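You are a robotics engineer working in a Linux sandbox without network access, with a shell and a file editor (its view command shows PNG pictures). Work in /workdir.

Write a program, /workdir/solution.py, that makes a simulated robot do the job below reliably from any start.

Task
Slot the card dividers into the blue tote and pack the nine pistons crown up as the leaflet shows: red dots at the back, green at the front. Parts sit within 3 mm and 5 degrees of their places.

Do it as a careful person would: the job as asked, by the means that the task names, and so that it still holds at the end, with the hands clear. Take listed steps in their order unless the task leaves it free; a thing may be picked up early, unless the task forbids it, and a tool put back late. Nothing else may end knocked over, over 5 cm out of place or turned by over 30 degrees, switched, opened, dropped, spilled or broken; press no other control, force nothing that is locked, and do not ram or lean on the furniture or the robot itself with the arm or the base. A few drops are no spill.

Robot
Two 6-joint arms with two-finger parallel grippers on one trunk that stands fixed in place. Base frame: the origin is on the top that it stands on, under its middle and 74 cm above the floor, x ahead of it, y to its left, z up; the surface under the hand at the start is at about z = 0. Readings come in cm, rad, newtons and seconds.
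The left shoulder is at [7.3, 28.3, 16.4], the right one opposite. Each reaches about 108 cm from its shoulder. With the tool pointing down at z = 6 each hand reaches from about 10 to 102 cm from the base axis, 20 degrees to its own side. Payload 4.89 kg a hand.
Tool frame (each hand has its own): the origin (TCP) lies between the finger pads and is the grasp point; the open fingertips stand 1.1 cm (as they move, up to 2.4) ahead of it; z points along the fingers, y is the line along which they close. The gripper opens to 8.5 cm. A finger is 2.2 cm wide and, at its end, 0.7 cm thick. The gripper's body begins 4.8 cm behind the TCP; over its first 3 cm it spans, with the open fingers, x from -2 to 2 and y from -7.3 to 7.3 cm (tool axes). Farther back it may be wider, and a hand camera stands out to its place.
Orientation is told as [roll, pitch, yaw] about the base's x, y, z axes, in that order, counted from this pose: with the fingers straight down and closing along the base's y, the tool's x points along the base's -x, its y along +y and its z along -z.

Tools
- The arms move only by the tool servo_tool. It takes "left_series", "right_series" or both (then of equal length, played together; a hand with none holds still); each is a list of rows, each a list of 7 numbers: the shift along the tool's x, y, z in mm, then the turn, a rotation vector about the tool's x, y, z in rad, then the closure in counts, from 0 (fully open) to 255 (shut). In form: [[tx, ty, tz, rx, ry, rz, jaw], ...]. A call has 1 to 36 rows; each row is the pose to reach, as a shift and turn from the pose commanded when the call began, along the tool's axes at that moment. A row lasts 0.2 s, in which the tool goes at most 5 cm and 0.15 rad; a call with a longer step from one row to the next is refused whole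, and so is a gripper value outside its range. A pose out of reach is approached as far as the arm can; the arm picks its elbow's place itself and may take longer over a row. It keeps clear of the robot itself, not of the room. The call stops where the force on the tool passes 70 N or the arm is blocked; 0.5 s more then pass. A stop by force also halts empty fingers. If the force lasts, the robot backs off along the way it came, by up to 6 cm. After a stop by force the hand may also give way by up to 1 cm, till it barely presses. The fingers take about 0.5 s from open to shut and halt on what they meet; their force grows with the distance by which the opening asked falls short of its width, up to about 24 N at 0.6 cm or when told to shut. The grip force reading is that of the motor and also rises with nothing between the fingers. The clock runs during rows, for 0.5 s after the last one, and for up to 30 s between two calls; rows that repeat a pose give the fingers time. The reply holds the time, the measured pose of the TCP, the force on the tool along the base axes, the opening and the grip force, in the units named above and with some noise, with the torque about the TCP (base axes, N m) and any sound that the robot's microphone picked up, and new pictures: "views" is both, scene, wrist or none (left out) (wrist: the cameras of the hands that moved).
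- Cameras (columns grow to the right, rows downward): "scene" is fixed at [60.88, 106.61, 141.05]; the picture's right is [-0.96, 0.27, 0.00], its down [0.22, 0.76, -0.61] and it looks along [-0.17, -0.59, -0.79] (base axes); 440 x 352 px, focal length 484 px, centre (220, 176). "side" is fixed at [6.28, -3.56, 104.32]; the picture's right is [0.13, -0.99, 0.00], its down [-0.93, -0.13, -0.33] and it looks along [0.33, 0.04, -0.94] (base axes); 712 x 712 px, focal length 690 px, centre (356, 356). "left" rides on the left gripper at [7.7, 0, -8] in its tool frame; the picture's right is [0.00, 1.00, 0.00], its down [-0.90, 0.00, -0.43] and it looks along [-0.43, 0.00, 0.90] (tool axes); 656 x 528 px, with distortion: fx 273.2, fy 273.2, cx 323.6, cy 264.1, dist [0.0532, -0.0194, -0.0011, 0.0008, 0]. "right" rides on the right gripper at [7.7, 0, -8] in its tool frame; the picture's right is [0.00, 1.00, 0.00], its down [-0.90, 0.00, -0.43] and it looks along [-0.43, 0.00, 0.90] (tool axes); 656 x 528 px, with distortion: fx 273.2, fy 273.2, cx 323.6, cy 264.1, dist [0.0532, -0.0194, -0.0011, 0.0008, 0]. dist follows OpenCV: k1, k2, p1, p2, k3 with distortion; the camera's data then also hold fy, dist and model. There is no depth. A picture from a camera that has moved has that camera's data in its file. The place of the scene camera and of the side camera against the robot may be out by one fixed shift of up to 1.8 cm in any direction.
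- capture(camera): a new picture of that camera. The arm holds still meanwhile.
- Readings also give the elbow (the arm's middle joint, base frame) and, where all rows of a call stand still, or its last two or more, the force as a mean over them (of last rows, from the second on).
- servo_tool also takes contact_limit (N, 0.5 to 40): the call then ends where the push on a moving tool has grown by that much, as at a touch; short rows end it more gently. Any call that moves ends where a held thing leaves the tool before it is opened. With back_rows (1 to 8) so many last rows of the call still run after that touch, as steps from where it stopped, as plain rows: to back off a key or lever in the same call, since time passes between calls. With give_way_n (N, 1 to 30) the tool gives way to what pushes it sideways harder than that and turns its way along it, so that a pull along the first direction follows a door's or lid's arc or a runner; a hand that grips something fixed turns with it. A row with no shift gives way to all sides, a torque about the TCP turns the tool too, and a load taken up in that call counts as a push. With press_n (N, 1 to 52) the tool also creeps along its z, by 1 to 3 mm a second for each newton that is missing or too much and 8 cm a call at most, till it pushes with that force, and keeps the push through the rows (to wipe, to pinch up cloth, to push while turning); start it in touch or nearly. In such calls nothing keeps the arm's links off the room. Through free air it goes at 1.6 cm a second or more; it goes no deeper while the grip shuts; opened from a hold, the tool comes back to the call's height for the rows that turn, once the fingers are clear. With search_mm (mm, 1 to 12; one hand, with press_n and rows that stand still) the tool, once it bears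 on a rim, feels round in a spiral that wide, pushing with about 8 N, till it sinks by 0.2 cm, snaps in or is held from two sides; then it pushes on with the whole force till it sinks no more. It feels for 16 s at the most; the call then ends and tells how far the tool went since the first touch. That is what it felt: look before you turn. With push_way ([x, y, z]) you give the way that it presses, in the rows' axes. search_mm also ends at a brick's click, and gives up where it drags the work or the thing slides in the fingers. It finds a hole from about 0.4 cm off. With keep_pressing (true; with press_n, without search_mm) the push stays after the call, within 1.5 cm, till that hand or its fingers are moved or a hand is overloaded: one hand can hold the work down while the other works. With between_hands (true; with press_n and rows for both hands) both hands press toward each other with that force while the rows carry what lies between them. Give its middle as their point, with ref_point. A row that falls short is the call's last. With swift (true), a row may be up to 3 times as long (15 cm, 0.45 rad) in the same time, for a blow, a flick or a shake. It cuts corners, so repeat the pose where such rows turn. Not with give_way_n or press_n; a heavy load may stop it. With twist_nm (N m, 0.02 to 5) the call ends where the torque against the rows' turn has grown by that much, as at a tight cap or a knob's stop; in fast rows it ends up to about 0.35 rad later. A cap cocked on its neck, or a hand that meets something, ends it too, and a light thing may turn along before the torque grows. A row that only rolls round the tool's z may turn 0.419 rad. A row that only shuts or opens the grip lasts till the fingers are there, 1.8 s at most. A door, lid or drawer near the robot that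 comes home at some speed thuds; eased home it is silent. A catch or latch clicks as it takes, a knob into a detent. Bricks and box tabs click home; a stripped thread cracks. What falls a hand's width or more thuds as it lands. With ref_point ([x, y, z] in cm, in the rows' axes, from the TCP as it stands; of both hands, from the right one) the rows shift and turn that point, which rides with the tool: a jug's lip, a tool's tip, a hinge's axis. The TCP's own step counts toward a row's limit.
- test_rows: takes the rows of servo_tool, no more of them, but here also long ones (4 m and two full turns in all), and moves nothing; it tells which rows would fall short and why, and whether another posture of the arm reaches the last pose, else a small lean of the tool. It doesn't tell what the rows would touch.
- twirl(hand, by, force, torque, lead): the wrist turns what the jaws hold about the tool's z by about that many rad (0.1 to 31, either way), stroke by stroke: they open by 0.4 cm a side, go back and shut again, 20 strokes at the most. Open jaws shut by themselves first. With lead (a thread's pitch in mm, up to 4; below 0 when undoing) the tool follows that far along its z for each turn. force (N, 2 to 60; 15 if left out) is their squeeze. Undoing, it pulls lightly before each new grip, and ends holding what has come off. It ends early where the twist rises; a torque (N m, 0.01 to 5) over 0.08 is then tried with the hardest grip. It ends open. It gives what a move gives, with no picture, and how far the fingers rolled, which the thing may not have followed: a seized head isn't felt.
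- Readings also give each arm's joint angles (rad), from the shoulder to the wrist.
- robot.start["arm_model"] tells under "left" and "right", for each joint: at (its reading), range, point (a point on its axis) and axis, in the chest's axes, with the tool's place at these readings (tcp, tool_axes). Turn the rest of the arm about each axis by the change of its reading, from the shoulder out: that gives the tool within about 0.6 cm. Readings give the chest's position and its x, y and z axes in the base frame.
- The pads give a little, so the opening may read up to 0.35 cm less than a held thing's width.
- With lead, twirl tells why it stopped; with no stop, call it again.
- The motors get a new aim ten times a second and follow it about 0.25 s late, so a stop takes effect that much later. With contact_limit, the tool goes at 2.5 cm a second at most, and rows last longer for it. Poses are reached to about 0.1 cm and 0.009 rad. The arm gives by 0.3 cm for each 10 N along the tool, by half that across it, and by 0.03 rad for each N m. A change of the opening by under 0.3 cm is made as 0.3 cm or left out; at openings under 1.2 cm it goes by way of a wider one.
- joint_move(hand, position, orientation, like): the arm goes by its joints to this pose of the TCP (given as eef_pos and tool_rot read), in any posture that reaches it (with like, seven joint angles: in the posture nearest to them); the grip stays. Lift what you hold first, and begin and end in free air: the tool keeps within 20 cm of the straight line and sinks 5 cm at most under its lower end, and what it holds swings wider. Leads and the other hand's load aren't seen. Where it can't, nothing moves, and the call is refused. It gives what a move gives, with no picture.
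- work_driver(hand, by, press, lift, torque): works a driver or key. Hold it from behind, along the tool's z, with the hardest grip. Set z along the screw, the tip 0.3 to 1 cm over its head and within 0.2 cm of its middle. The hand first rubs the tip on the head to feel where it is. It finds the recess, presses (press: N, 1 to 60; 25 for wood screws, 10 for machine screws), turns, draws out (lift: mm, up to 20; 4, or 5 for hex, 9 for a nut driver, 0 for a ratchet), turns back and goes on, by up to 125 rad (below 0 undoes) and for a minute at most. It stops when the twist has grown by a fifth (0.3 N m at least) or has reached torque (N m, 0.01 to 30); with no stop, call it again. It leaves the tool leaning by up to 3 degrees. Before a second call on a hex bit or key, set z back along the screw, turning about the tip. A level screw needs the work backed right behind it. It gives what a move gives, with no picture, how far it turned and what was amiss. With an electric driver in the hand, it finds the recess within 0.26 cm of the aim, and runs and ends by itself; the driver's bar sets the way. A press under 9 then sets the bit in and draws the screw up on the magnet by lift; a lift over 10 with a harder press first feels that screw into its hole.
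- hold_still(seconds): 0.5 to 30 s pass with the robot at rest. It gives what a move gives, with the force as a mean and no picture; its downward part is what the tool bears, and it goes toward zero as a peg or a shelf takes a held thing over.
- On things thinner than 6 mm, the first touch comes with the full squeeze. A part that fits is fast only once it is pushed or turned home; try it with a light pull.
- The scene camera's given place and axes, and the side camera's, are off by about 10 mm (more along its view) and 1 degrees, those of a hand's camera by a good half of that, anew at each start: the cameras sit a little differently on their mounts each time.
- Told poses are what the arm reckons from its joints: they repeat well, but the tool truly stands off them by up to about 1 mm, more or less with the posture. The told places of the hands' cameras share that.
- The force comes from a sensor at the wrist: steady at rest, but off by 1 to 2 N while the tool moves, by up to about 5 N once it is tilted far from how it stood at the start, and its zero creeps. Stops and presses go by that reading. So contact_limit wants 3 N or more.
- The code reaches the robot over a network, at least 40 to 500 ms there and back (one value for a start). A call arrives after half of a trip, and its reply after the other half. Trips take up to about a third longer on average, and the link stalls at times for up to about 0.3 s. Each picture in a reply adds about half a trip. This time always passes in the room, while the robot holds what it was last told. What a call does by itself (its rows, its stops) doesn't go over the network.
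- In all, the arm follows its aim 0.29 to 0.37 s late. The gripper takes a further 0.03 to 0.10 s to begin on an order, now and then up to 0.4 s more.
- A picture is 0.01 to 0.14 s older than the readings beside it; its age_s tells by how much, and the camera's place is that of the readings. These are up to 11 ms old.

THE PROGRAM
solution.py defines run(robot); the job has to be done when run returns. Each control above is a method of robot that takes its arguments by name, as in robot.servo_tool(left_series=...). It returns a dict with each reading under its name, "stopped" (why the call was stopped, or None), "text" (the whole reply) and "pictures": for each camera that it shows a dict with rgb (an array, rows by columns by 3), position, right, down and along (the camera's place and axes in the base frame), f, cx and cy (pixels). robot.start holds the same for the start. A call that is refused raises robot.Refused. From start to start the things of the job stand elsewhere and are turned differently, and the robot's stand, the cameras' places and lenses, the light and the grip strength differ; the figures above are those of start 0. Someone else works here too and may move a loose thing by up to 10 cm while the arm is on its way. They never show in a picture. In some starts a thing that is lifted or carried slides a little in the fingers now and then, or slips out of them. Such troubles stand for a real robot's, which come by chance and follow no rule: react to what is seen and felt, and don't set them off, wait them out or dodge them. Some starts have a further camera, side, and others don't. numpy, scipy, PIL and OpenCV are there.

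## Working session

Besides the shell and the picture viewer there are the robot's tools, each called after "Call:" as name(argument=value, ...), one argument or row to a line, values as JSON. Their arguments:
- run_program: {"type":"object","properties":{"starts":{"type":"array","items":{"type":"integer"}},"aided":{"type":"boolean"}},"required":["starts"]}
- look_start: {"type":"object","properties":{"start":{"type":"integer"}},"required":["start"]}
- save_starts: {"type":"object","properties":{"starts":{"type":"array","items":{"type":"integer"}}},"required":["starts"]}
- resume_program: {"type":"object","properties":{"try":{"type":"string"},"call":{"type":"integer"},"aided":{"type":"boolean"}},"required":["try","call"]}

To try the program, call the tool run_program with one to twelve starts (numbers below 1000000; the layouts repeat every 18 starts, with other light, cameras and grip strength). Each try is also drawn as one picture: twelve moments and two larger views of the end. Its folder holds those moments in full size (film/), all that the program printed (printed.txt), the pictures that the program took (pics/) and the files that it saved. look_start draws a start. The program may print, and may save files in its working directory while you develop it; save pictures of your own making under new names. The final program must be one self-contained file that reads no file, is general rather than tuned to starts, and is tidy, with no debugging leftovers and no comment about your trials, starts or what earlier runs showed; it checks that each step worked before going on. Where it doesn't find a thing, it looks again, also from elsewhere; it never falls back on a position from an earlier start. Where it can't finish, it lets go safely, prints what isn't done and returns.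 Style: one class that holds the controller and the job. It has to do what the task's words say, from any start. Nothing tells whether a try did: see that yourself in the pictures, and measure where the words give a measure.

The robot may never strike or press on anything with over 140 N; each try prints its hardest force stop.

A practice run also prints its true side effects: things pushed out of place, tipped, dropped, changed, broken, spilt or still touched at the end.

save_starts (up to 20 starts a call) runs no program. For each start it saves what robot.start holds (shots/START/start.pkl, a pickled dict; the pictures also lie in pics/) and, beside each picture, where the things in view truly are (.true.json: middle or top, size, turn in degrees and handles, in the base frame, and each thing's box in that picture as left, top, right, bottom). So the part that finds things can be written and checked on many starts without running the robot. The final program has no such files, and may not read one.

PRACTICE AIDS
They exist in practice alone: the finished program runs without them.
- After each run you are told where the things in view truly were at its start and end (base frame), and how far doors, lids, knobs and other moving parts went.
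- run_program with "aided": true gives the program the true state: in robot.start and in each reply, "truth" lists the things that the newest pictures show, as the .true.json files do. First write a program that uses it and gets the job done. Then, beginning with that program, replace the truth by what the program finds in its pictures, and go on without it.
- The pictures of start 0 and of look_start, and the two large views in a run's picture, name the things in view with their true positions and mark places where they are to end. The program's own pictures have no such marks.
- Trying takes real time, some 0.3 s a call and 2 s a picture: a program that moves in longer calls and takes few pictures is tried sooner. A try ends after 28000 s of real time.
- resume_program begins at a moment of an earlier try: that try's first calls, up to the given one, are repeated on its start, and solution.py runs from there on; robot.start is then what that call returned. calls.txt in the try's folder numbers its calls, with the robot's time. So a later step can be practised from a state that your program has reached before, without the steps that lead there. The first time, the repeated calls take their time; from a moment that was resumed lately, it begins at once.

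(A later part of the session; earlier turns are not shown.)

```bash
cd /workdir && sed -n 800,1330p dev/main.py
```

```text
    def odd_places(self, views):
        """The places on the table that look least bare although nothing is known to be there."""
        spots = np.array(list(product(range(0, 68), range(-62, 58), [PISTON_RADIUS])))
        spots = spots[self.clearance(spots) > 2.2]
        spots, places = spots[np.argsort(-self.busyness(views, spots))], []
        while len(spots) and len(places) < 3:
            places.append(spots[0])
            spots = spots[np.linalg.norm(spots - spots[0], axis=1) > 12]
        return places

    def note_rest(self, view):
        """Note where the dividers stand outside the tote."""
        for points in self.blobs(view, "card", CARD_REST_Z, 3.4, beside_tote=True):
            middle, length, width, yaw = self.box(points)
            if 2 * CARD_HALF - 2 < length < 2 * CARD_HALF + 3 and width < 15:
                if self.rest is None or (np.abs((middle - self.rest[:2]) @ matrix(self.rest)[:2, :2])
                                         > [1.5, 8.0 - width / 2]).any():
                    self.rest = level(middle, CARD_REST_Z, yaw)
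                return

    def note_leaflet(self, views):
        """Note the leaflet's foot and right side, from the lowest of the totes printed on it."""
        seen = []
        for view in views:
            for points in self.blobs(view, "print", 2.0, 6.0, beside_tote=True):
                points = points[(points[:, 0] > self.tote[0] + RIM_HALF + 4)
                                & (np.abs(points[:, 1] - self.tote[1]) < 38)]
                if len(points) > 100:
                    foot = np.percentile(points[:, 0], 0.5)
                    sides = points[points[:, 0] < foot + 4, 1]
                    if np.ptp(sides) > 28:
                        seen.append([foot - 2.0, sides.min() - 2.5])
        if seen:
            self.leaflet = np.min(seen, axis=0)

    def note_edges(self, view):
        """Note how far bare table is seen behind the stand and to its right."""
        for axis, strip in enumerate((np.arange(-30, -9), np.arange(22, 50))):
            for _ in range(40):
                spots = np.zeros((len(strip), 3))
                spots[:, axis], spots[:, 1 - axis] = self.edges[axis] - 1.0, strip
                pixels = self.project(view, spots)
                bare = self.in_picture(view, pixels) & (self.sample(view.hsv[..., 1], pixels) < 0.055)
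                if bare.mean() < 0.6:
                    break
                self.edges[axis] -= 0.5

    def survey(self):
        """Look over the whole table for all that stands on it; return the pictures."""
        self.pistons = [p for p in self.pistons if p.colour is None or p.cell]
        views = []
        for view in self.overviews():
            if not self.fit_tote(view) and self.spot_tote(view):
                self.fit_tote(view)
            self.note_edges(view)
            self.note_pistons(view)
            self.note_rest(view)
            views.append(view)
        self.note_leaflet(views)
        return views

    def see_dividers(self, view):
        """The dividers that stand in the rest, and whether their notches point up."""
        found = []
        tint = self.tint(view, "card")
        for points in self.blobs(view, "card", CARD_REST_Z, 0.8, beside_tote=True):
            middle, length, width, yaw = self.box(points)
            if abs(length - 2 * CARD_HALF) > 1.5 or width > 3.5:
                continue
            across = bearing(yaw + np.pi / 2)
            across *= np.sign((middle - view.camera[:2, 3]) @ across)
            guess = level(middle + across * (width - CARD_THICK) / 2, CARD_REST_Z, yaw)
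            pose, _, share = self.fit(view, CARD_SHAPE, "card", guess, [1, 1, 0, 0.02, 0, 0.1], 5)
            if share < 0.4:
                continue

            def edge_tint(places):
                pixels = self.project(view, transform(matrix(pose), [[x, 0, 0] for x in places]))
                return self.sample(tint, pixels)

            plain = np.median(edge_tint(np.linspace(-7, 7, 29)))
            dips = [edge_tint(np.linspace(-0.5, 0.5, 21) + x).min() for x in (-CELL / 2, CELL / 2)]
            found.append(SimpleNamespace(pose=pose, notches_up=max(dips) < 0.72 * plain))
        return found

    # ------------------------------------------------------------------ handling

    def holding(self):
        return self.held is not None and abs(self.opening() - self.held.width) < 0.2

    def fit_held(self, view, spread):
        """The pose in the hand that fits the held part's outline."""
        held = self.held
        pose, matched, _ = self.fit(view, held.shape, held.colour, held.pose, spread, 14, view.hand)
        if not self.holding() or len(matched) < 28:
            raise RuntimeError("the part is not between the fingers as it should be")
        return pose

    def hand_for(self, goal):
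        """The hand's pose that puts the held part at the goal."""
        return pose_of(matrix(goal) @ np.linalg.inv(matrix(self.held.pose)))

    def grip(self, part, shape, colour, width):
        """Shut the fingers on the part at this pose."""
        self.work_jaw(0.0 if width < 1 else width - 1.2)
        sits = pose_of(np.linalg.inv(matrix(self.pose())) @ matrix(part))
        self.held = SimpleNamespace(pose=sits, shape=shape, colour=colour, width=width,
                                    taken_at=self.pose())
        if not self.holding():
            raise RuntimeError("the fingers did not close on the part")

    def take(self, part, shape, colour, width):
        """Grip the part, and see that it sits well in the fingers; return that picture."""
        self.grip(part, shape, colour, width)
        self.held.pose[1] = 0.0
        view = self.look()
        try:
            self.held.pose = self.fit_held(view, [0.5, 0.1, 0, 0, 0, 0.01 if width < 1 else 0])
        except RuntimeError:
            self.drop_attempt()
            raise
        return view

    def let_go(self, opening):
        self.work_jaw(opening)
        self.held = None
        self.go(self.raised(CARRY_Z))

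    def drop_attempt(self):
        """Open the fingers, and remember to look for the part round here."""
        self.lost_at = self.pose()
        self.let_go(self.held.width + 1.3)

    def put_back(self):
        """Set the held part down where it was taken."""
        self.travel(self.held.taken_at, hover=CARRY_Z)
        self.feel(self.held.taken_at, step=0.3)
        self.drop_attempt()

    def seat(self, goal):
        """Feel the held part down to the goal; return by how much it stays above it."""
        seated = self.hand_for(goal)
        for force in (TOUCH, 2 * TOUCH):
            self.feel(seated - [0, 0, 0.4, 0, 0, 0], step=0.15, force=force)
            proud = self.pose()[2] - seated[2]
            if not 0.1 < proud < 0.8:
                break
        return proud

    def recover(self):
        """After a mishap: rise clear, with the part if it is still in the fingers."""
        self.state = self.robot.hold_still(seconds=0.5)
        if self.held is not None and not self.holding():
            self.drop_attempt()
        self.go(self.raised(CARD_CARRY_Z if self.held and self.held.width < 1 else CARRY_Z))

    # ------------------------------------------------------------------ dividers

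    def pick_divider(self):
        notches_up = SLOTS[len(self.slotted)][0]
        self.lost_at = None
        if self.rest is None:
            self.survey()
            raise RuntimeError("no divider was in sight")
        self.travel(*(level(self.rest[:2] + ahead * bearing(self.rest[5]), 16.0, self.rest[5])
                      for ahead in (2, 5, 8, 11)), opening=WIDE_OPEN)
        dividers = [d.pose for d in self.see_dividers(self.look()) if d.notches_up == notches_up]
        if not dividers:
            self.survey()
            raise RuntimeError("no divider of that kind is in the rest")
        card = min(dividers, key=self.off_tote)

        def grasp(z):
            return level(card[:2] - bearing(card[5]), z, card[5])

        self.use(self.hand_with_room([grasp(CARRY_Z), grasp(CARD_REST_Z)]))
        self.travel(grasp(CARD_CARRY_Z), opening=1.8)
        card, matched, _ = self.fit(self.look(), CARD_SHAPE, "card", card,
                                    [0.3, 0.3, 0, 0.02, 0, 0.03], 8)
        if len(matched) < 40 or self.feel(grasp(CARD_REST_Z - 0.3), step=0.3):
            raise RuntimeError("the divider is no longer where it was")
        self.take(card, CARD_SHAPE, "card", CARD_THICK)
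        self.go(self.raised(CARD_CARRY_Z))

    def square_divider(self, turn):
        """Stand the held divider on a wall of the tote, so that it sits true in the fingers."""
        def above_walls():
            walls = [self.in_tote(*(WALL_HALF * bearing(turn + side)), RIM_Z + CARD_HEIGHT, turn)
                     for side in (np.pi / 2, -np.pi / 2)]
            for wall in walls:
                wall[5] = self.heading(wall) + wrap(wall[5] - self.heading(wall), np.pi)
            walls.sort(key=lambda wall: np.linalg.norm(wall[:2] - self.pose()[:2]))
            return [self.raised(CARD_CARRY_Z, self.hand_for(wall)) for wall in walls]

        view, above = self.view_tote(above_walls)
        self.held.pose = self.fit_held(view, [0.5, 0.1, 0, 0, 0, 0.01])
        above = min(above_walls(), key=lambda pose: np.linalg.norm(pose - above))
        touched = self.feel(above - [0, 0, 3.5, 0, 0, 0], step=0.15, force=2 * TOUCH)
        card = chain(self.pose(), self.held.pose)
        if not touched or not self.holding():
            raise RuntimeError("the divider did not come to stand on the tote's wall")
        card[2], card[4] = RIM_Z + CARD_HEIGHT, 0.0
        self.held.pose = pose_of(np.linalg.inv(matrix(self.pose())) @ matrix(card))
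        self.go(self.pose() + [0, 0, 0.8, 0, 0, 0])
        return card[5]

    def slanted(self, goal, depth, inward, pitch):
        """The hand's pose with the divider's near lower corner this deep under the rim."""
        corner = np.array([-CARD_HALF, 0, -CARD_HEIGHT, 0, 0, 0])
        shifted = corner + [inward, 0, RIM_Z - FLOOR_Z - depth, 0, pitch, 0]
        return self.hand_for(chain(goal, shifted, -corner))

    def slot_divider(self):
        """Put one end into its groove, bring the other end down, and push the divider home."""
        lengthwise, offset = SLOTS[len(self.slotted)]
        turn = 0.0 if lengthwise else np.pi / 2
        yaw = self.square_divider(turn)

        def slot():
            goal = self.in_tote(*((0.0, offset) if lengthwise else (offset, 0.0)),
                                FLOOR_Z + CARD_HEIGHT, turn)
            goal[5] = yaw + wrap(goal[5] - yaw, np.pi)
            return goal

        view, _ = self.view_tote(lambda: [self.slanted(slot(), -1.0, 0.25, 0.0)])
        self.held.pose = self.fit_held(view, [0.5, 0.1, 0, 0, 0, 0.01])
        goal = slot()
        self.go(self.slanted(goal, -0.5, 0.25, -0.08))
        if (self.feel(self.slanted(goal, 0.8, 0.25, -0.08), self.slanted(goal, 0.8, 0.0, -0.08),
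                      self.slanted(goal, 0.8, -0.08, 0.0), force=1.6 * TOUCH)
                or self.seat(goal - level(0.04 * bearing(goal[5]), 0.0)) > 0.25):
            raise RuntimeError("the divider jammed")
        self.let_go(1.6)
        view = self.look()
        self.fit_tote(view)
        found, matched, _ = self.fit(view, CARD_SHAPE, "card", slot(), [0.1, 0.2, 0, 0, 0, 0.02], 6)
        if len(matched) < 30 or np.linalg.norm(found[:2] - slot()[:2]) > 0.3:
            raise RuntimeError("the divider is not in its grooves")
        self.slotted.append((lengthwise, offset))

    # ------------------------------------------------------------------- pistons

    def within_reach(self, pose, hand):
        return (abs(wrap(pose[5] - self.heading(pose, hand))) < 2.7 and self.has_room(pose, hand)
                and self.has_room(self.raised(CARRY_Z, pose), hand))

    def room_for_hand(self, pose, width, but=None):
        """The gap round a hand that opens and shuts on a piston in this pose."""
        points = transform(matrix(pose), np.r_[hand_outline(width + GRIP_GAP), hand_outline(width)])
        return min(self.clearance(points, but).min(), points[:, 2].min() + 0.1)

    @staticmethod
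    def grip_width(piston, grasp):
        end_to_end = abs(matrix(piston.pose)[:3, 2] @ matrix(grasp)[:3, 1]) > 0.7
        return PISTON_HEIGHT if end_to_end else 2 * PISTON_RADIUS

    def top_grasps(self, piston, hand):
        """Costs and poses for taking a standing piston by the top of its flank."""
        for lean, yaw in product((0.0, 0.25, -0.25), np.arange(-np.pi, np.pi, np.pi / 12)):
            tips = [*piston.pose[:2], piston.pose[2] - 1.2 + FINGER_HALF * abs(lean), 0, lean, yaw]
            yield (0.3 * abs(wrap(yaw - self.heading(self.tote, hand))) + 40 * abs(lean),
                   chain(tips, level((0, 0), tip_ahead(2 * PISTON_RADIUS))))

    @staticmethod
    def side_grasps(piston):
        """Costs and poses for taking a fallen piston.

        Across its flank, pitching the hand raises the crown; end to end, it can only be moved.
        """
        tilt = piston.pose[4]
        plumb = np.sin(tilt) < 0.2
        spins = np.arange(0, np.pi, np.pi / 12) if plumb else (0.0, 0.3, -0.3)
        for spin, flip, pitch, (depth, back) in product(spins, (0, np.pi), np.linspace(*PITCH_RANGE, 7),
                                                        ((1.7, 0.7), (0.7, 1.5))):
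            swing = PITCH_RANGE[1] - pitch if flip else pitch - PITCH_RANGE[0]
            yield (4 * max(0.0, min(tilt, np.pi / 2) - 0.2 - swing) + 3 * abs(spin) * (not plumb)
                   + 0.5 * abs(pitch) + 3 * back,
                   chain(piston.pose, [0, 0, -depth, 0, -tilt, spin], [0, 0, 0, 0, pitch, flip],
                         level((0, 0), back)))
        if abs(tilt - np.pi / 2) < 0.6:
            for spin, flip, height in product((0.0, 0.35, -0.35), (1, -1), (1.7, 2.9)):
                yield (6.5 + abs(spin) + height,
                       chain(piston.pose, [0, 0, -PISTON_HEIGHT / 2, 0, -np.pi / 2, spin],
                             level((0, 0), height, flip * np.pi / 2)))

    def grasps(self, piston, hand):
        """Poses in which this hand has room to take the piston, the best first."""
        options = []
        for cost, grasp in self.top_grasps(piston, hand) if piston.colour else self.side_grasps(piston):
            if self.within_reach(grasp, hand):
                room = self.room_for_hand(grasp, self.grip_width(piston, grasp), piston)
                berth = self.clearance(transform(matrix(grasp), [CAMERA]))[0]
                if room > 0.15:
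                    options.append((cost - min(room, 1.0) - 0.3 * min(berth, 7.0), grasp))
        return [pose for _, pose in sorted(options, key=lambda option: option[0])]

    def choose_piston(self, colours):
        """The piston to take next, with the hand and the grasps for it; None if there is none."""
        for colour in colours:
            options = []
            for piston, hand in product([p for p in self.pistons if p.colour == colour], SIDE):
                xy, grasps = piston.pose[:2], self.grasps(piston, hand)
                failures = sum(hand == h and np.linalg.norm(xy - at) < 3 for h, at in self.barred)
                crowded = np.linalg.norm(xy - self.base[hand] * [1, -1]) < 28
                if grasps and failures < 2:
                    rank = (failures, colour and abs(grasps[0][4]) > 0.1, crowded, hand != self.hand,
                            self.off_tote(xy))
                    options.append((rank, (piston, hand, grasps)))
            if options:
                return min(options, key=lambda option: option[0])[1]
        return None

    def find_next_piston(self):
        """Choose a fallen piston or one for the row that is due, looking ever wider for it."""
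        due = [colour for colour, x in ROWS.items() if sum(c[0] == x for c in self.packed) < 3]
        if self.lost_at is not None and self.pistons_missing() > 0:
            self.look_for_pistons(self.lost_at)
        self.lost_at = None
        choice = self.choose_piston([None, due[0]])
        if choice is None:
            views = self.survey()
            for place in [None, *self.odd_places(views), self.tote]:
                if place is not None and self.pistons_missing() > 0:
                    self.use(self.hand_near(place))
                    self.look_for_pistons(place)
                choice = self.choose_piston([None, due[0]])
                if choice is not None:
                    break
        choice = choice or self.choose_piston(due)
        if choice is None:
            raise RuntimeError("no piston is in sight where a hand can take it")
        return choice

    def pick_piston(self):
        piston, hand, grasps = self.find_next_piston()
        self.use(hand)
        self.barred.append((hand, piston.pose[:2]))
        grasp = self.travel(*grasps, opening=2 * PISTON_RADIUS + GRIP_GAP, hover=CARRY_Z)
        self.barred.pop()
        width = self.grip_width(piston, grasp)
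        self.set_jaw(width + GRIP_GAP)
        self.pistons = [p for p in self.pistons if p is not piston]
        self.lost_at = piston.pose
        if piston.colour:
            seen = [p for p in self.note_pistons(self.look()) if p.colour == piston.colour
                    and np.linalg.norm(p.pose[:2] - piston.pose[:2]) < 1]
            if not seen:
                raise RuntimeError(f"the {piston.colour} piston is no longer where it was")
            self.pistons = [p for p in self.pistons if p is not seen[0]]
            grasp[:2] += seen[0].pose[:2] - piston.pose[:2]
        if self.feel(grasp, step=0.4):
            raise RuntimeError("a finger met something on its way down")
        if piston.colour:
            view = self.take(level(seen[0].pose, piston.pose[2], grasp[5]), DOT_SHAPE,
                             piston.colour, width)
            self.held.bias = self.fit_held(view, DOT_PLAY) - self.held.pose
        else:
            self.grip(piston.pose, None, None, width)
        self.lost_at = None
        self.go(self.raised(CARRY_Z))

    def bare_spots(self, radius):
        """Places on the table with this much room round them, the nearest to the hand first."""
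        disc = np.vstack([share * radius * CIRCLE for share in (0.4, 0.7, 1.0)])
        spots = [np.array(xy) for xy in product(np.arange(20, 62, 4), np.arange(-44, 45, 4))
                 if self.clearance(disc + [*xy, 1.0]).min() > 0]
        return sorted(spots, key=lambda xy: np.linalg.norm(xy - self.pose()[:2]))

    def stand_piston(self):
        """Stand a fallen piston up on bare table, or else lay it where that can be done next."""
        axis, width = matrix(self.held.pose)[:3, 2], self.held.width
        end_to_end = width == PISTON_HEIGHT
        upright = -np.arctan2(axis[0], axis[2])         # the pitch that would put the crown up
        for quarters in (0, 1, 2):
            wanted = upright - quarters * np.sign(upright) * np.pi / 2
            pitch = 0.0 if end_to_end else np.clip(wanted, *PITCH_RANGE)
            if abs(wanted - pitch) < SETTLING_TILT:
                break
        slant = matrix([0, 0, 0, 0, pitch, 0]) @ matrix(self.held.pose)
        z = -transform(slant, PISTON_SHAPE)[:, 2].min()

        def suits(pose):
            later = [np.array([*pose[:3], 0.0, end, pose[5] + end_to_end * np.pi / 2])
                     for end in PITCH_RANGE if quarters or end_to_end]
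            return all(self.within_reach(p, self.hand) and self.room_for_hand(p, width) > 0.5
                       for p in [pose] + later)

        here = self.pose()
        poses = [np.array([*xy, z, 0.0, pitch, here[5] + turn])
                 for xy in self.bare_spots(6.5) for turn in np.arange(-np.pi, np.pi, np.pi / 6)]
        poses.sort(key=lambda pose: np.linalg.norm(pose[:2] - here[:2]) + 4 * abs(pose[5] - here[5]))
        pose = self.travel(*islice(filter(suits, poses), 20), hover=CARRY_Z)
        self.feel(pose - [0, 0, 0.5, 0, 0, 0], step=0.3)
        for gap in (0.2, 0.8):
            self.work_jaw(width + gap)
        self.drop_attempt()

    def pack_piston(self):
        colour = self.held.colour
        free = [cell for cell in CELLS if cell[0] == ROWS[colour] and cell not in self.packed
                and cell not in [p.cell for p in self.pistons]]
        free.sort(key=lambda cell: -np.linalg.norm(self.in_tote(*cell)[:2] - self.held.taken_at[:2]))
        if not free:
            raise RuntimeError(f"no cell is free for the {colour} piston")

        def places():
            goals = [self.in_tote(*cell, FLOOR_Z + PISTON_HEIGHT, np.pi / 4) for cell in free]
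            for goal in goals:
                goal[5] = self.heading(goal) + wrap(goal[5] - self.heading(goal), np.pi / 2)
            return goals

        def lookouts():
            return [self.looking_in(self.raised(CARRY_Z, self.hand_for(goal))) for goal in places()]

        if not self.holding():
            raise RuntimeError("the piston slipped out of the fingers")
        view, above = self.view_tote(lookouts)
        choice = np.argmin(np.linalg.norm(np.array(lookouts()) - above, axis=1))
        cell, goal = free[choice], places()[choice]
        self.held.pose = self.fit_held(view, DOT_PLAY) - self.held.bias
        self.go(self.raised(CARRY_Z, self.hand_for(goal)))
        for shift in ((0, 0), (0.25, 0), (0, 0.25), (-0.25, 0), (0, -0.25)):
            self.go(self.hand_for(goal) + level(shift, RIM_Z - FLOOR_Z + 1.8))
            if self.seat(goal + level(shift, 0.0)) < 1.0:
                break
        else:
            raise RuntimeError("the piston jammed")
        self.work_jaw(2 * PISTON_RADIUS + 0.15)
        self.let_go(6.5)
        view = self.look()
        self.fit_tote(view)
        self.note_pistons(view)
        if cell not in self.packed:
            self.lost_at = goal
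            raise RuntimeError("the piston is not in its cell")

    # ----------------------------------------------------------------------- job

    def centre_piston(self, cell, offset):
        """Nudge a piston to the middle of its cell, between fingers that nearly shut on it."""
        poses = [self.in_tote(*cell, RIM_Z + 0.5 + tip_ahead(2 * PISTON_RADIUS), (k + 0.5) * np.pi / 2)
                 for k in range(4)]
        poses = [pose for pose in poses
                 if abs(offset @ bearing(pose[5])) <= 0.72 * np.linalg.norm(offset)]
        poses.sort(key=lambda pose: abs(wrap(pose[5] - self.heading(pose))))
        if not self.feel(self.travel(*poses, opening=7.0, hover=CARRY_Z), step=0.4):
            for gap in (0.8, 0.45, 0.1, 1.2):
                self.work_jaw(2 * PISTON_RADIUS + gap)
        self.go(self.raised(CARRY_Z))

    def inspect(self):
        """See from two sides that each piston stands low and true in its cell; centre any other."""
        offsets = {cell: [] for cell in CELLS}
        for side in (1, -1):
            view, _ = self.view_tote(lambda: [
                level(self.tote[:2] + 4 * bearing(yaw), 23.0, yaw)
                for yaw in self.heading(self.tote) + side * np.array([1.5, 2.0, 1.0, 2.5, 0.5, 0.0])])
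            for piston in self.see_pistons(view):
                if piston.cell and piston.cell[0] == ROWS[piston.colour]:
                    offsets[piston.cell].append(piston.pose[:2] - self.in_tote(*piston.cell)[:2])
        self.packed = {cell for cell, seen in offsets.items()
                       if seen and np.ptp(seen, axis=0).max() < 0.35}
        if len(self.packed) < len(CELLS):
            self.lost_at = self.tote
            raise RuntimeError("not every cell holds its piston")
        astray = [cell for cell in CELLS if np.linalg.norm(np.mean(offsets[cell], axis=0)) > 0.2]
        self.inspections += 1
        self.done = not astray or self.inspections > 3
        for cell in astray if not self.done else []:
            self.centre_piston(cell, np.mean(offsets[cell], axis=0))

    def next_step(self):
        """The step that the job needs now; None when it is done."""
        if not self.mounts:
            return self.calibrate
        if not self.front_known:
            return self.find_front
        if len(self.slotted) < len(SLOTS):
            return self.slot_divider if self.held else self.pick_divider
        if self.held:
            return self.pack_piston if self.held.colour else self.stand_piston
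        if len(self.packed) < len(CELLS):
            return self.pick_piston
        return None if self.done else self.inspect

    def attempt(self, step):
        """Take a step; tell whether it worked."""
        try:
            step()
        except (RuntimeError, self.robot.Refused) as trouble:
            print(f"Setback: {trouble}.")
            return False
        return True

    def clear_the_way(self):
        for self.hand in SIDE:
            self.go(self.raised(SURVEY_Z))
        self.park()
        self.hand = "left"

    def withdraw(self):
        self.travel(self.hub(SURVEY_Z), opening=None if self.held else WIDE_OPEN)

    def run(self):
        setbacks = 0 if self.attempt(self.clear_the_way) else MOST_SETBACKS
        for _ in range(MOST_STEPS):
            step, placed = self.next_step(), len(self.slotted) + len(self.packed)
            if step is None or setbacks >= MOST_SETBACKS:
                break
            if not self.attempt(step):
                setbacks += 1
                self.attempt(self.recover)
                if self.held and setbacks % 4 == 0:
                    self.attempt(self.put_back)
            elif len(self.slotted) + len(self.packed) > placed:
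                setbacks = 0
        if self.held:
            self.attempt(self.put_back)
        self.attempt(self.withdraw)
        if self.done:
            print("Done: four dividers are slotted and nine pistons are packed.")
        else:
            print(f"Not done: {len(SLOTS) - len(self.slotted)} of the dividers and "
                  f"{len(CELLS) - len(self.packed)} of the pistons are not in their places.")


def run(robot):
    TotePacker(robot).run()
```

```bash
cd /workdir && cat dev/mk.py dev/debug.py dev/ed.py dev/chk.py; ls dev; ls runs | tail -20
```

```text
# usage: mk.py [exp.py] [RUN CALL]   -> builds solution.py
import sys,pickle,base64,os,re,numpy as np
open('/workdir/solution.py','w').write('def run(robot):\n    print("BUILD FAILED")\n')
a=sys.argv[1:]; out=open('/workdir/dev/main.py').read()+open('/workdir/dev/debug.py').read()
exps=[x for x in a if x.endswith('.py')]; a=[x for x in a if not x.endswith('.py')]
if a:
    run,call='/workdir/runs/'+a[0],int(a[1])
    if os.path.exists(run+'/snaps.pkl'):
        sn=pickle.load(open(run+'/snaps.pkl','rb')); blob=sn[min([k for k in sn if k>=call] or [max(sn)])]
    else:
        T=open(run+'/debug.txt').read(); arr=lambda t:np.array(t.split(),float)
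        L=[(int(m[1]),m[2]) for m in re.finditer(r'\[(\d+)\] (.*)',T) if int(m[1])<=call]
        mounts={m[1]:arr(m[2]) for n,l in L for m in [re.match(r'calibrate: (\w+) \[([^\]]*)\]',l)] if m}
        t=[arr(m[1]) for n,l in L for m in [re.match(r'view_tote: \[([^\]]*)\]',l)] if m][-1]
        e=[arr(m[1]) for n,l in L for m in [re.match(r'survey.*\[([^\]]*)\]$',l)] if m][-1]
        hand={'left':'right','right':'left'}[[l.split()[1] for n,l in L if l.startswith('park')][-1]]
        log=pickle.load(open(run+'/log.pkl','rb')); jaw={'left':0,'right':0}
        for n,name,kw,r in log[:call]:
            if name=='servo_tool':
                for h in jaw:
                    if h+'_series' in kw: jaw[h]=kw[h+'_series'][-1][6]
        st=pickle.load(open('/workdir/shots/0/start.pkl','rb'))
        blob=pickle.dumps(dict(base={h:np.array(st['arm_model'][h]['point'][0][:2]) for h in jaw},jaw=jaw,hand=hand,mounts=mounts,edges=e,tote=np.array([t[0],t[1],0,0,0,t[2]]),pistons=[],rest=None,held=None,slotted=[],packed=set(),leaflet=None,lost_at=None,random=np.random.default_rng(0),barred=[],front_known=True,inspections=0,done=False))
    out+="\nimport base64 as _b\nSNAP=_pk.loads(_b.b64decode(%r)); CALL=%d\n"%(base64.b64encode(blob).decode(),call)
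for e in exps: out+='\n'+open('/workdir/dev/'+e).read()
import ast; ast.parse(out); open('/workdir/solution.py','w').write(out)


# ---- development harness
_LOG=open('debug.txt','w'); _print=print
def _dbg(*a): _print(*a,file=_LOG,flush=True)
def print(*a):
    _dbg('PRINT',*a)
    if not str(a[0]).startswith('Setback'): _print(*a)
import pickle as _pk, time as _time, traceback as _tb
np.set_printoptions(precision=3, suppress=True, linewidth=200)
class _Spy:
    def __init__(s, robot): s._r=robot; s.start=robot.start; s.Refused=robot.Refused; s.n=0; s.truth=robot.start.get('truth'); s.log=[]; s.snaps={}; s.P=None
    def __getattr__(s, name):
        def call(**kw):
            if s.P is not None and name!='test_rows': s.snaps[s.n]=_pk.dumps({k:v for k,v in s.P.__dict__.items() if k not in('robot','state')})
            r=getattr(s._r,name)(**kw); s.n+=1
            if name=='capture': s.truth=r.get('truth')
            if r.get('stopped') and 'as was asked' not in r['stopped']: _dbg('   !!',s.n,name,r['stopped'][:70],r['left_eef_pos'],r['right_eef_pos'])
            if name=='test_rows' and 'fall short' in r['text']: _dbg('   test',s.n,r['text'][:150])
            for k in r:
                if 'sound' in k or 'heard' in k: _dbg('   SOUND',s.n,k,r[k])
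            s.log.append((s.n,name,kw if name!='test_rows' else None,{k:({c:{a:b for a,b in p.items() if a!='rgb'} for c,p in v.items()} if k=='pictures' else v) for k,v in r.items()}))
            return r
        return call
def _hook(name, after):
    if not hasattr(TotePacker,name): return
    f=getattr(TotePacker,name)
    def g(self,*a,**k):
        try: r=f(self,*a,**k)
        except RuntimeError as e:
            _dbg('   [%d] %s raised %s'%(self.robot.n,name,e)); raise
        m=after(self,r,a)
        if m: _dbg('   [%d] %s:'%(self.robot.n,name),*m)
        return r
    setattr(TotePacker,name,g)
def _true_held(s,pose):
    if not s.robot.truth or s.held is None: return ''
    P=transform(matrix(s.pose())@matrix(pose),[[0,0,-1.7 if s.held.colour=='card' else -2.4]])[0]
    o=min(s.robot.truth,key=lambda o:np.linalg.norm(np.array(o['centre'])-P))
    return 'err',np.round(P-o['centre'],2),o['name'][:6],o['tilt']
_hook('calibrate',lambda s,r,a:(s.hand,s.mounts[s.hand],s.tote))
_hook('survey',lambda s,r,a:([(str(p.colour)[0],*np.round(p.pose[:2],1).tolist()) for p in s.pistons],s.rest,s.leaflet,s.edges))
_hook('find_front',lambda s,r,a:(s.tote,))
_hook('use',lambda s,r,a:None)
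_hook('park',lambda s,r,a:(s.hand,))
_hook('view_tote',lambda s,r,a:(s.tote[[0,1,5]],))
_hook('square_divider',lambda s,r,a:(s.held.pose,))
_hook('see_dividers',lambda s,r,a:([(np.round(d.pose[[0,1,5]],2).tolist(),bool(d.notches_up)) for d in r],))
_hook('fit_held',lambda s,r,a:(s.hand,s.held.colour,r,s.opening(),*_true_held(s,r)))
_hook('feel',lambda s,r,a:(r,'short',np.round(s.pose()-s.unwound(a[-1]),3),s.state[s.hand+'_force']))
_hook('see_fallen',lambda s,r,a:(r,))
_hook('odd_places',lambda s,r,a:([p[:2].tolist() for p in r],))
_hook('centre_piston',lambda s,r,a:('NUDGE',a))
_hook('search',lambda s,r,a:(r[0],round(r[1],2)))
_hook('look_for_pistons',lambda s,r,a:(a[0][:2],'missing',s.pistons_missing()))
_hook('stand_piston',lambda s,r,a:(s.lost_at,))
def _odd(s):
    return [(t['name'][:6],t['centre'],t['yaw'],t['tilt'],t['foot_top_z']) for t in (s.robot.truth or []) if ('card' in t['name'] or 'dot' in t['name']) and (min(t['tilt'],180-t['tilt'])>3 or t['foot_top_z'][0]>0.7 or ('dot' in t['name'] and t['tilt']>3))]
_hook('look',lambda s,r,a:('ODD',_odd(s)) if s.held is None and _odd(s) and _odd(s)!=s.__dict__.get('_o') and not s.__dict__.update(_o=_odd(s)) else None)
def run(robot):
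    spy=_Spy(robot); t=_time.time()
    try:
        if 'SNAP' in globals():
            P=TotePacker.__new__(TotePacker); P.__dict__.update(SNAP); P.robot=spy; P.state=robot.start; spy.P=P; spy.n=CALL
            if 'left_eef_pos' not in P.state: P.state=robot.hold_still(seconds=0.5); spy.n+=1
        else: P=spy.P=TotePacker(spy)
        globals().get('experiment',TotePacker.run)(P)
    except Exception: _dbg(_tb.format_exc()); _print(_tb.format_exc()[-120:])
    spy.snaps[spy.n]=_pk.dumps({k:v for k,v in P.__dict__.items() if k not in('robot','state')})
    _pk.dump(spy.log,open('log.pkl','wb')); _pk.dump(spy.snaps,open('snaps.pkl','wb'))
    hard=[l for x in spy.log for l in x[3].get('text','').split('\n') if 'hardest' in l][-1:]
    print('real time',round(_time.time()-t),'cpu',round(_time.process_time()),'calls',spy.n,hard)
# tiny edit helper
class Ed:
    def __init__(e,f='/workdir/dev/main.py'): e.f=f; e.s=open(f).read()
    def rep(e,a,b,cnt=1):
        assert e.s.count(a)==cnt,(e.s.count(a),a); e.s=e.s.replace(a,b)
    def between(e,a,b,new):
        assert e.s.count(a)==1,(e.s.count(a),a)
        i=e.s.index(a); j=e.s.index(b,i) if b else len(e.s); e.s=e.s[:i]+new+e.s[j:]
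    def save(e):
        import ast; ast.parse(e.s); open(e.f,'w').write(e.s)
# judge the end state from the last truth of an aided run, and list troubles
import sys,pickle,numpy as np,glob,re
def judge(T):
    g=lambda n:[t for t in T if n in t['name']]
    if not g('blue'): return 'no tote'
    t=g('blue')[0]; c=np.array(t['centre'][:2]); a=np.radians(t['yaw']+90); R=np.array([[np.cos(a),-np.sin(a)],[np.sin(a),np.cos(a)]])
    worst=0; n=0
    for p in g('dot'):
        l=(np.array(p['centre'][:2])-c)@R; x={'r':6.4,'y':0,'g':-6.4}[p['name'][0]]
        e=np.linalg.norm([l[0]-x,l[1]-6.4*np.clip(np.round(l[1]/6.4),-1,1),p['centre'][2]-2.8]); ok=e<0.36 and p['tilt']<5; n+=ok
        if ok: worst=max(worst,e)
    m=0
    for p in g('card'):
        l=np.sort(np.abs((np.array(p['centre'][:2])-c)@R)); e=np.linalg.norm([l[0],l[1]-3.2,p['centre'][2]-2.1]); m+=e<0.3 and min(p['tilt'],180-p['tilt'])<5
    return f'cards {m} pistons {n} worst {worst:.2f}'
for d in sorted(sys.argv[1:],key=lambda d:int(d.split('start')[-1])):
    log=pickle.load(open(d+'/log.pkl','rb')); T=[r['truth'] for n,name,kw,r in log if name=='capture' and r.get('truth')]
    L=open(d+'/debug.txt').read().split('\n')
    print('==',d[5:],judge(T[-1]) if T else '', 'calls',len(log),'failed tests',sum(l.startswith('   test') for l in L))
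    last=None
    for l in L:
        m=re.search(r'fit_held.*err \[([^\]]*)\]',l)
        if (l.startswith('PRINT') and 'real time' not in l and 'Done' not in l) or l.startswith('   !!') or 'ODD' in l or 'SOUND' in l or 'Error' in l or 'hardest' in l or 'INJECT' in l or 'see_fallen' in l or (m and max(abs(float(x)) for x in m[1].split())>0.3):
            s=l.strip().replace('PRINT ','')[:210]
            if s!=last: print('    ',s)
            last=s
a.png
b.png
base.py
cal0.npy
chk.py
debug.py
e1.py
e2.py
e20.py
e21.py
e22.py
e23.py
e3.py
e4.py
e5.py
ed.py
m301.png
m304.png
m421.png
main.py
main_v1.py
main_v2.py
main_v3.py
mk.py
mont.py
replay.py
scene0.png
scene1.png
side0.png
side1.png
sum.py
t1.py
t10.py
t11.py
t12.py
t13.py
t14.py
t15.py
t16.py
t17.py
t18.py
t19.py
t2.py
t20.py
t21.py
t22.py
t3.py
t4.py
t5.py
t6.py
t7.py
t8.py
t9.py
v0.py
020_start17
020_start8
020_start9
021_start9
022_start9
023_start9
024_start10
025_start10
026_start18
026_start19
026_start20
026_start21
026_start22
026_start23
026_start24
026_start25
026_start26
026_start27
026_start28
026_start29
```

```bash
cd /workdir && cp dev/main.py dev/main_v4.py && python dev/mk.py && tail -3 solution.py | head -2
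```

```text
    _pk.dump(spy.log,open('log.pkl','wb')); _pk.dump(spy.snaps,open('snaps.pkl','wb'))
    hard=[l for x in spy.log for l in x[3].get('text','').split('\n') if 'hardest' in l][-1:]
```

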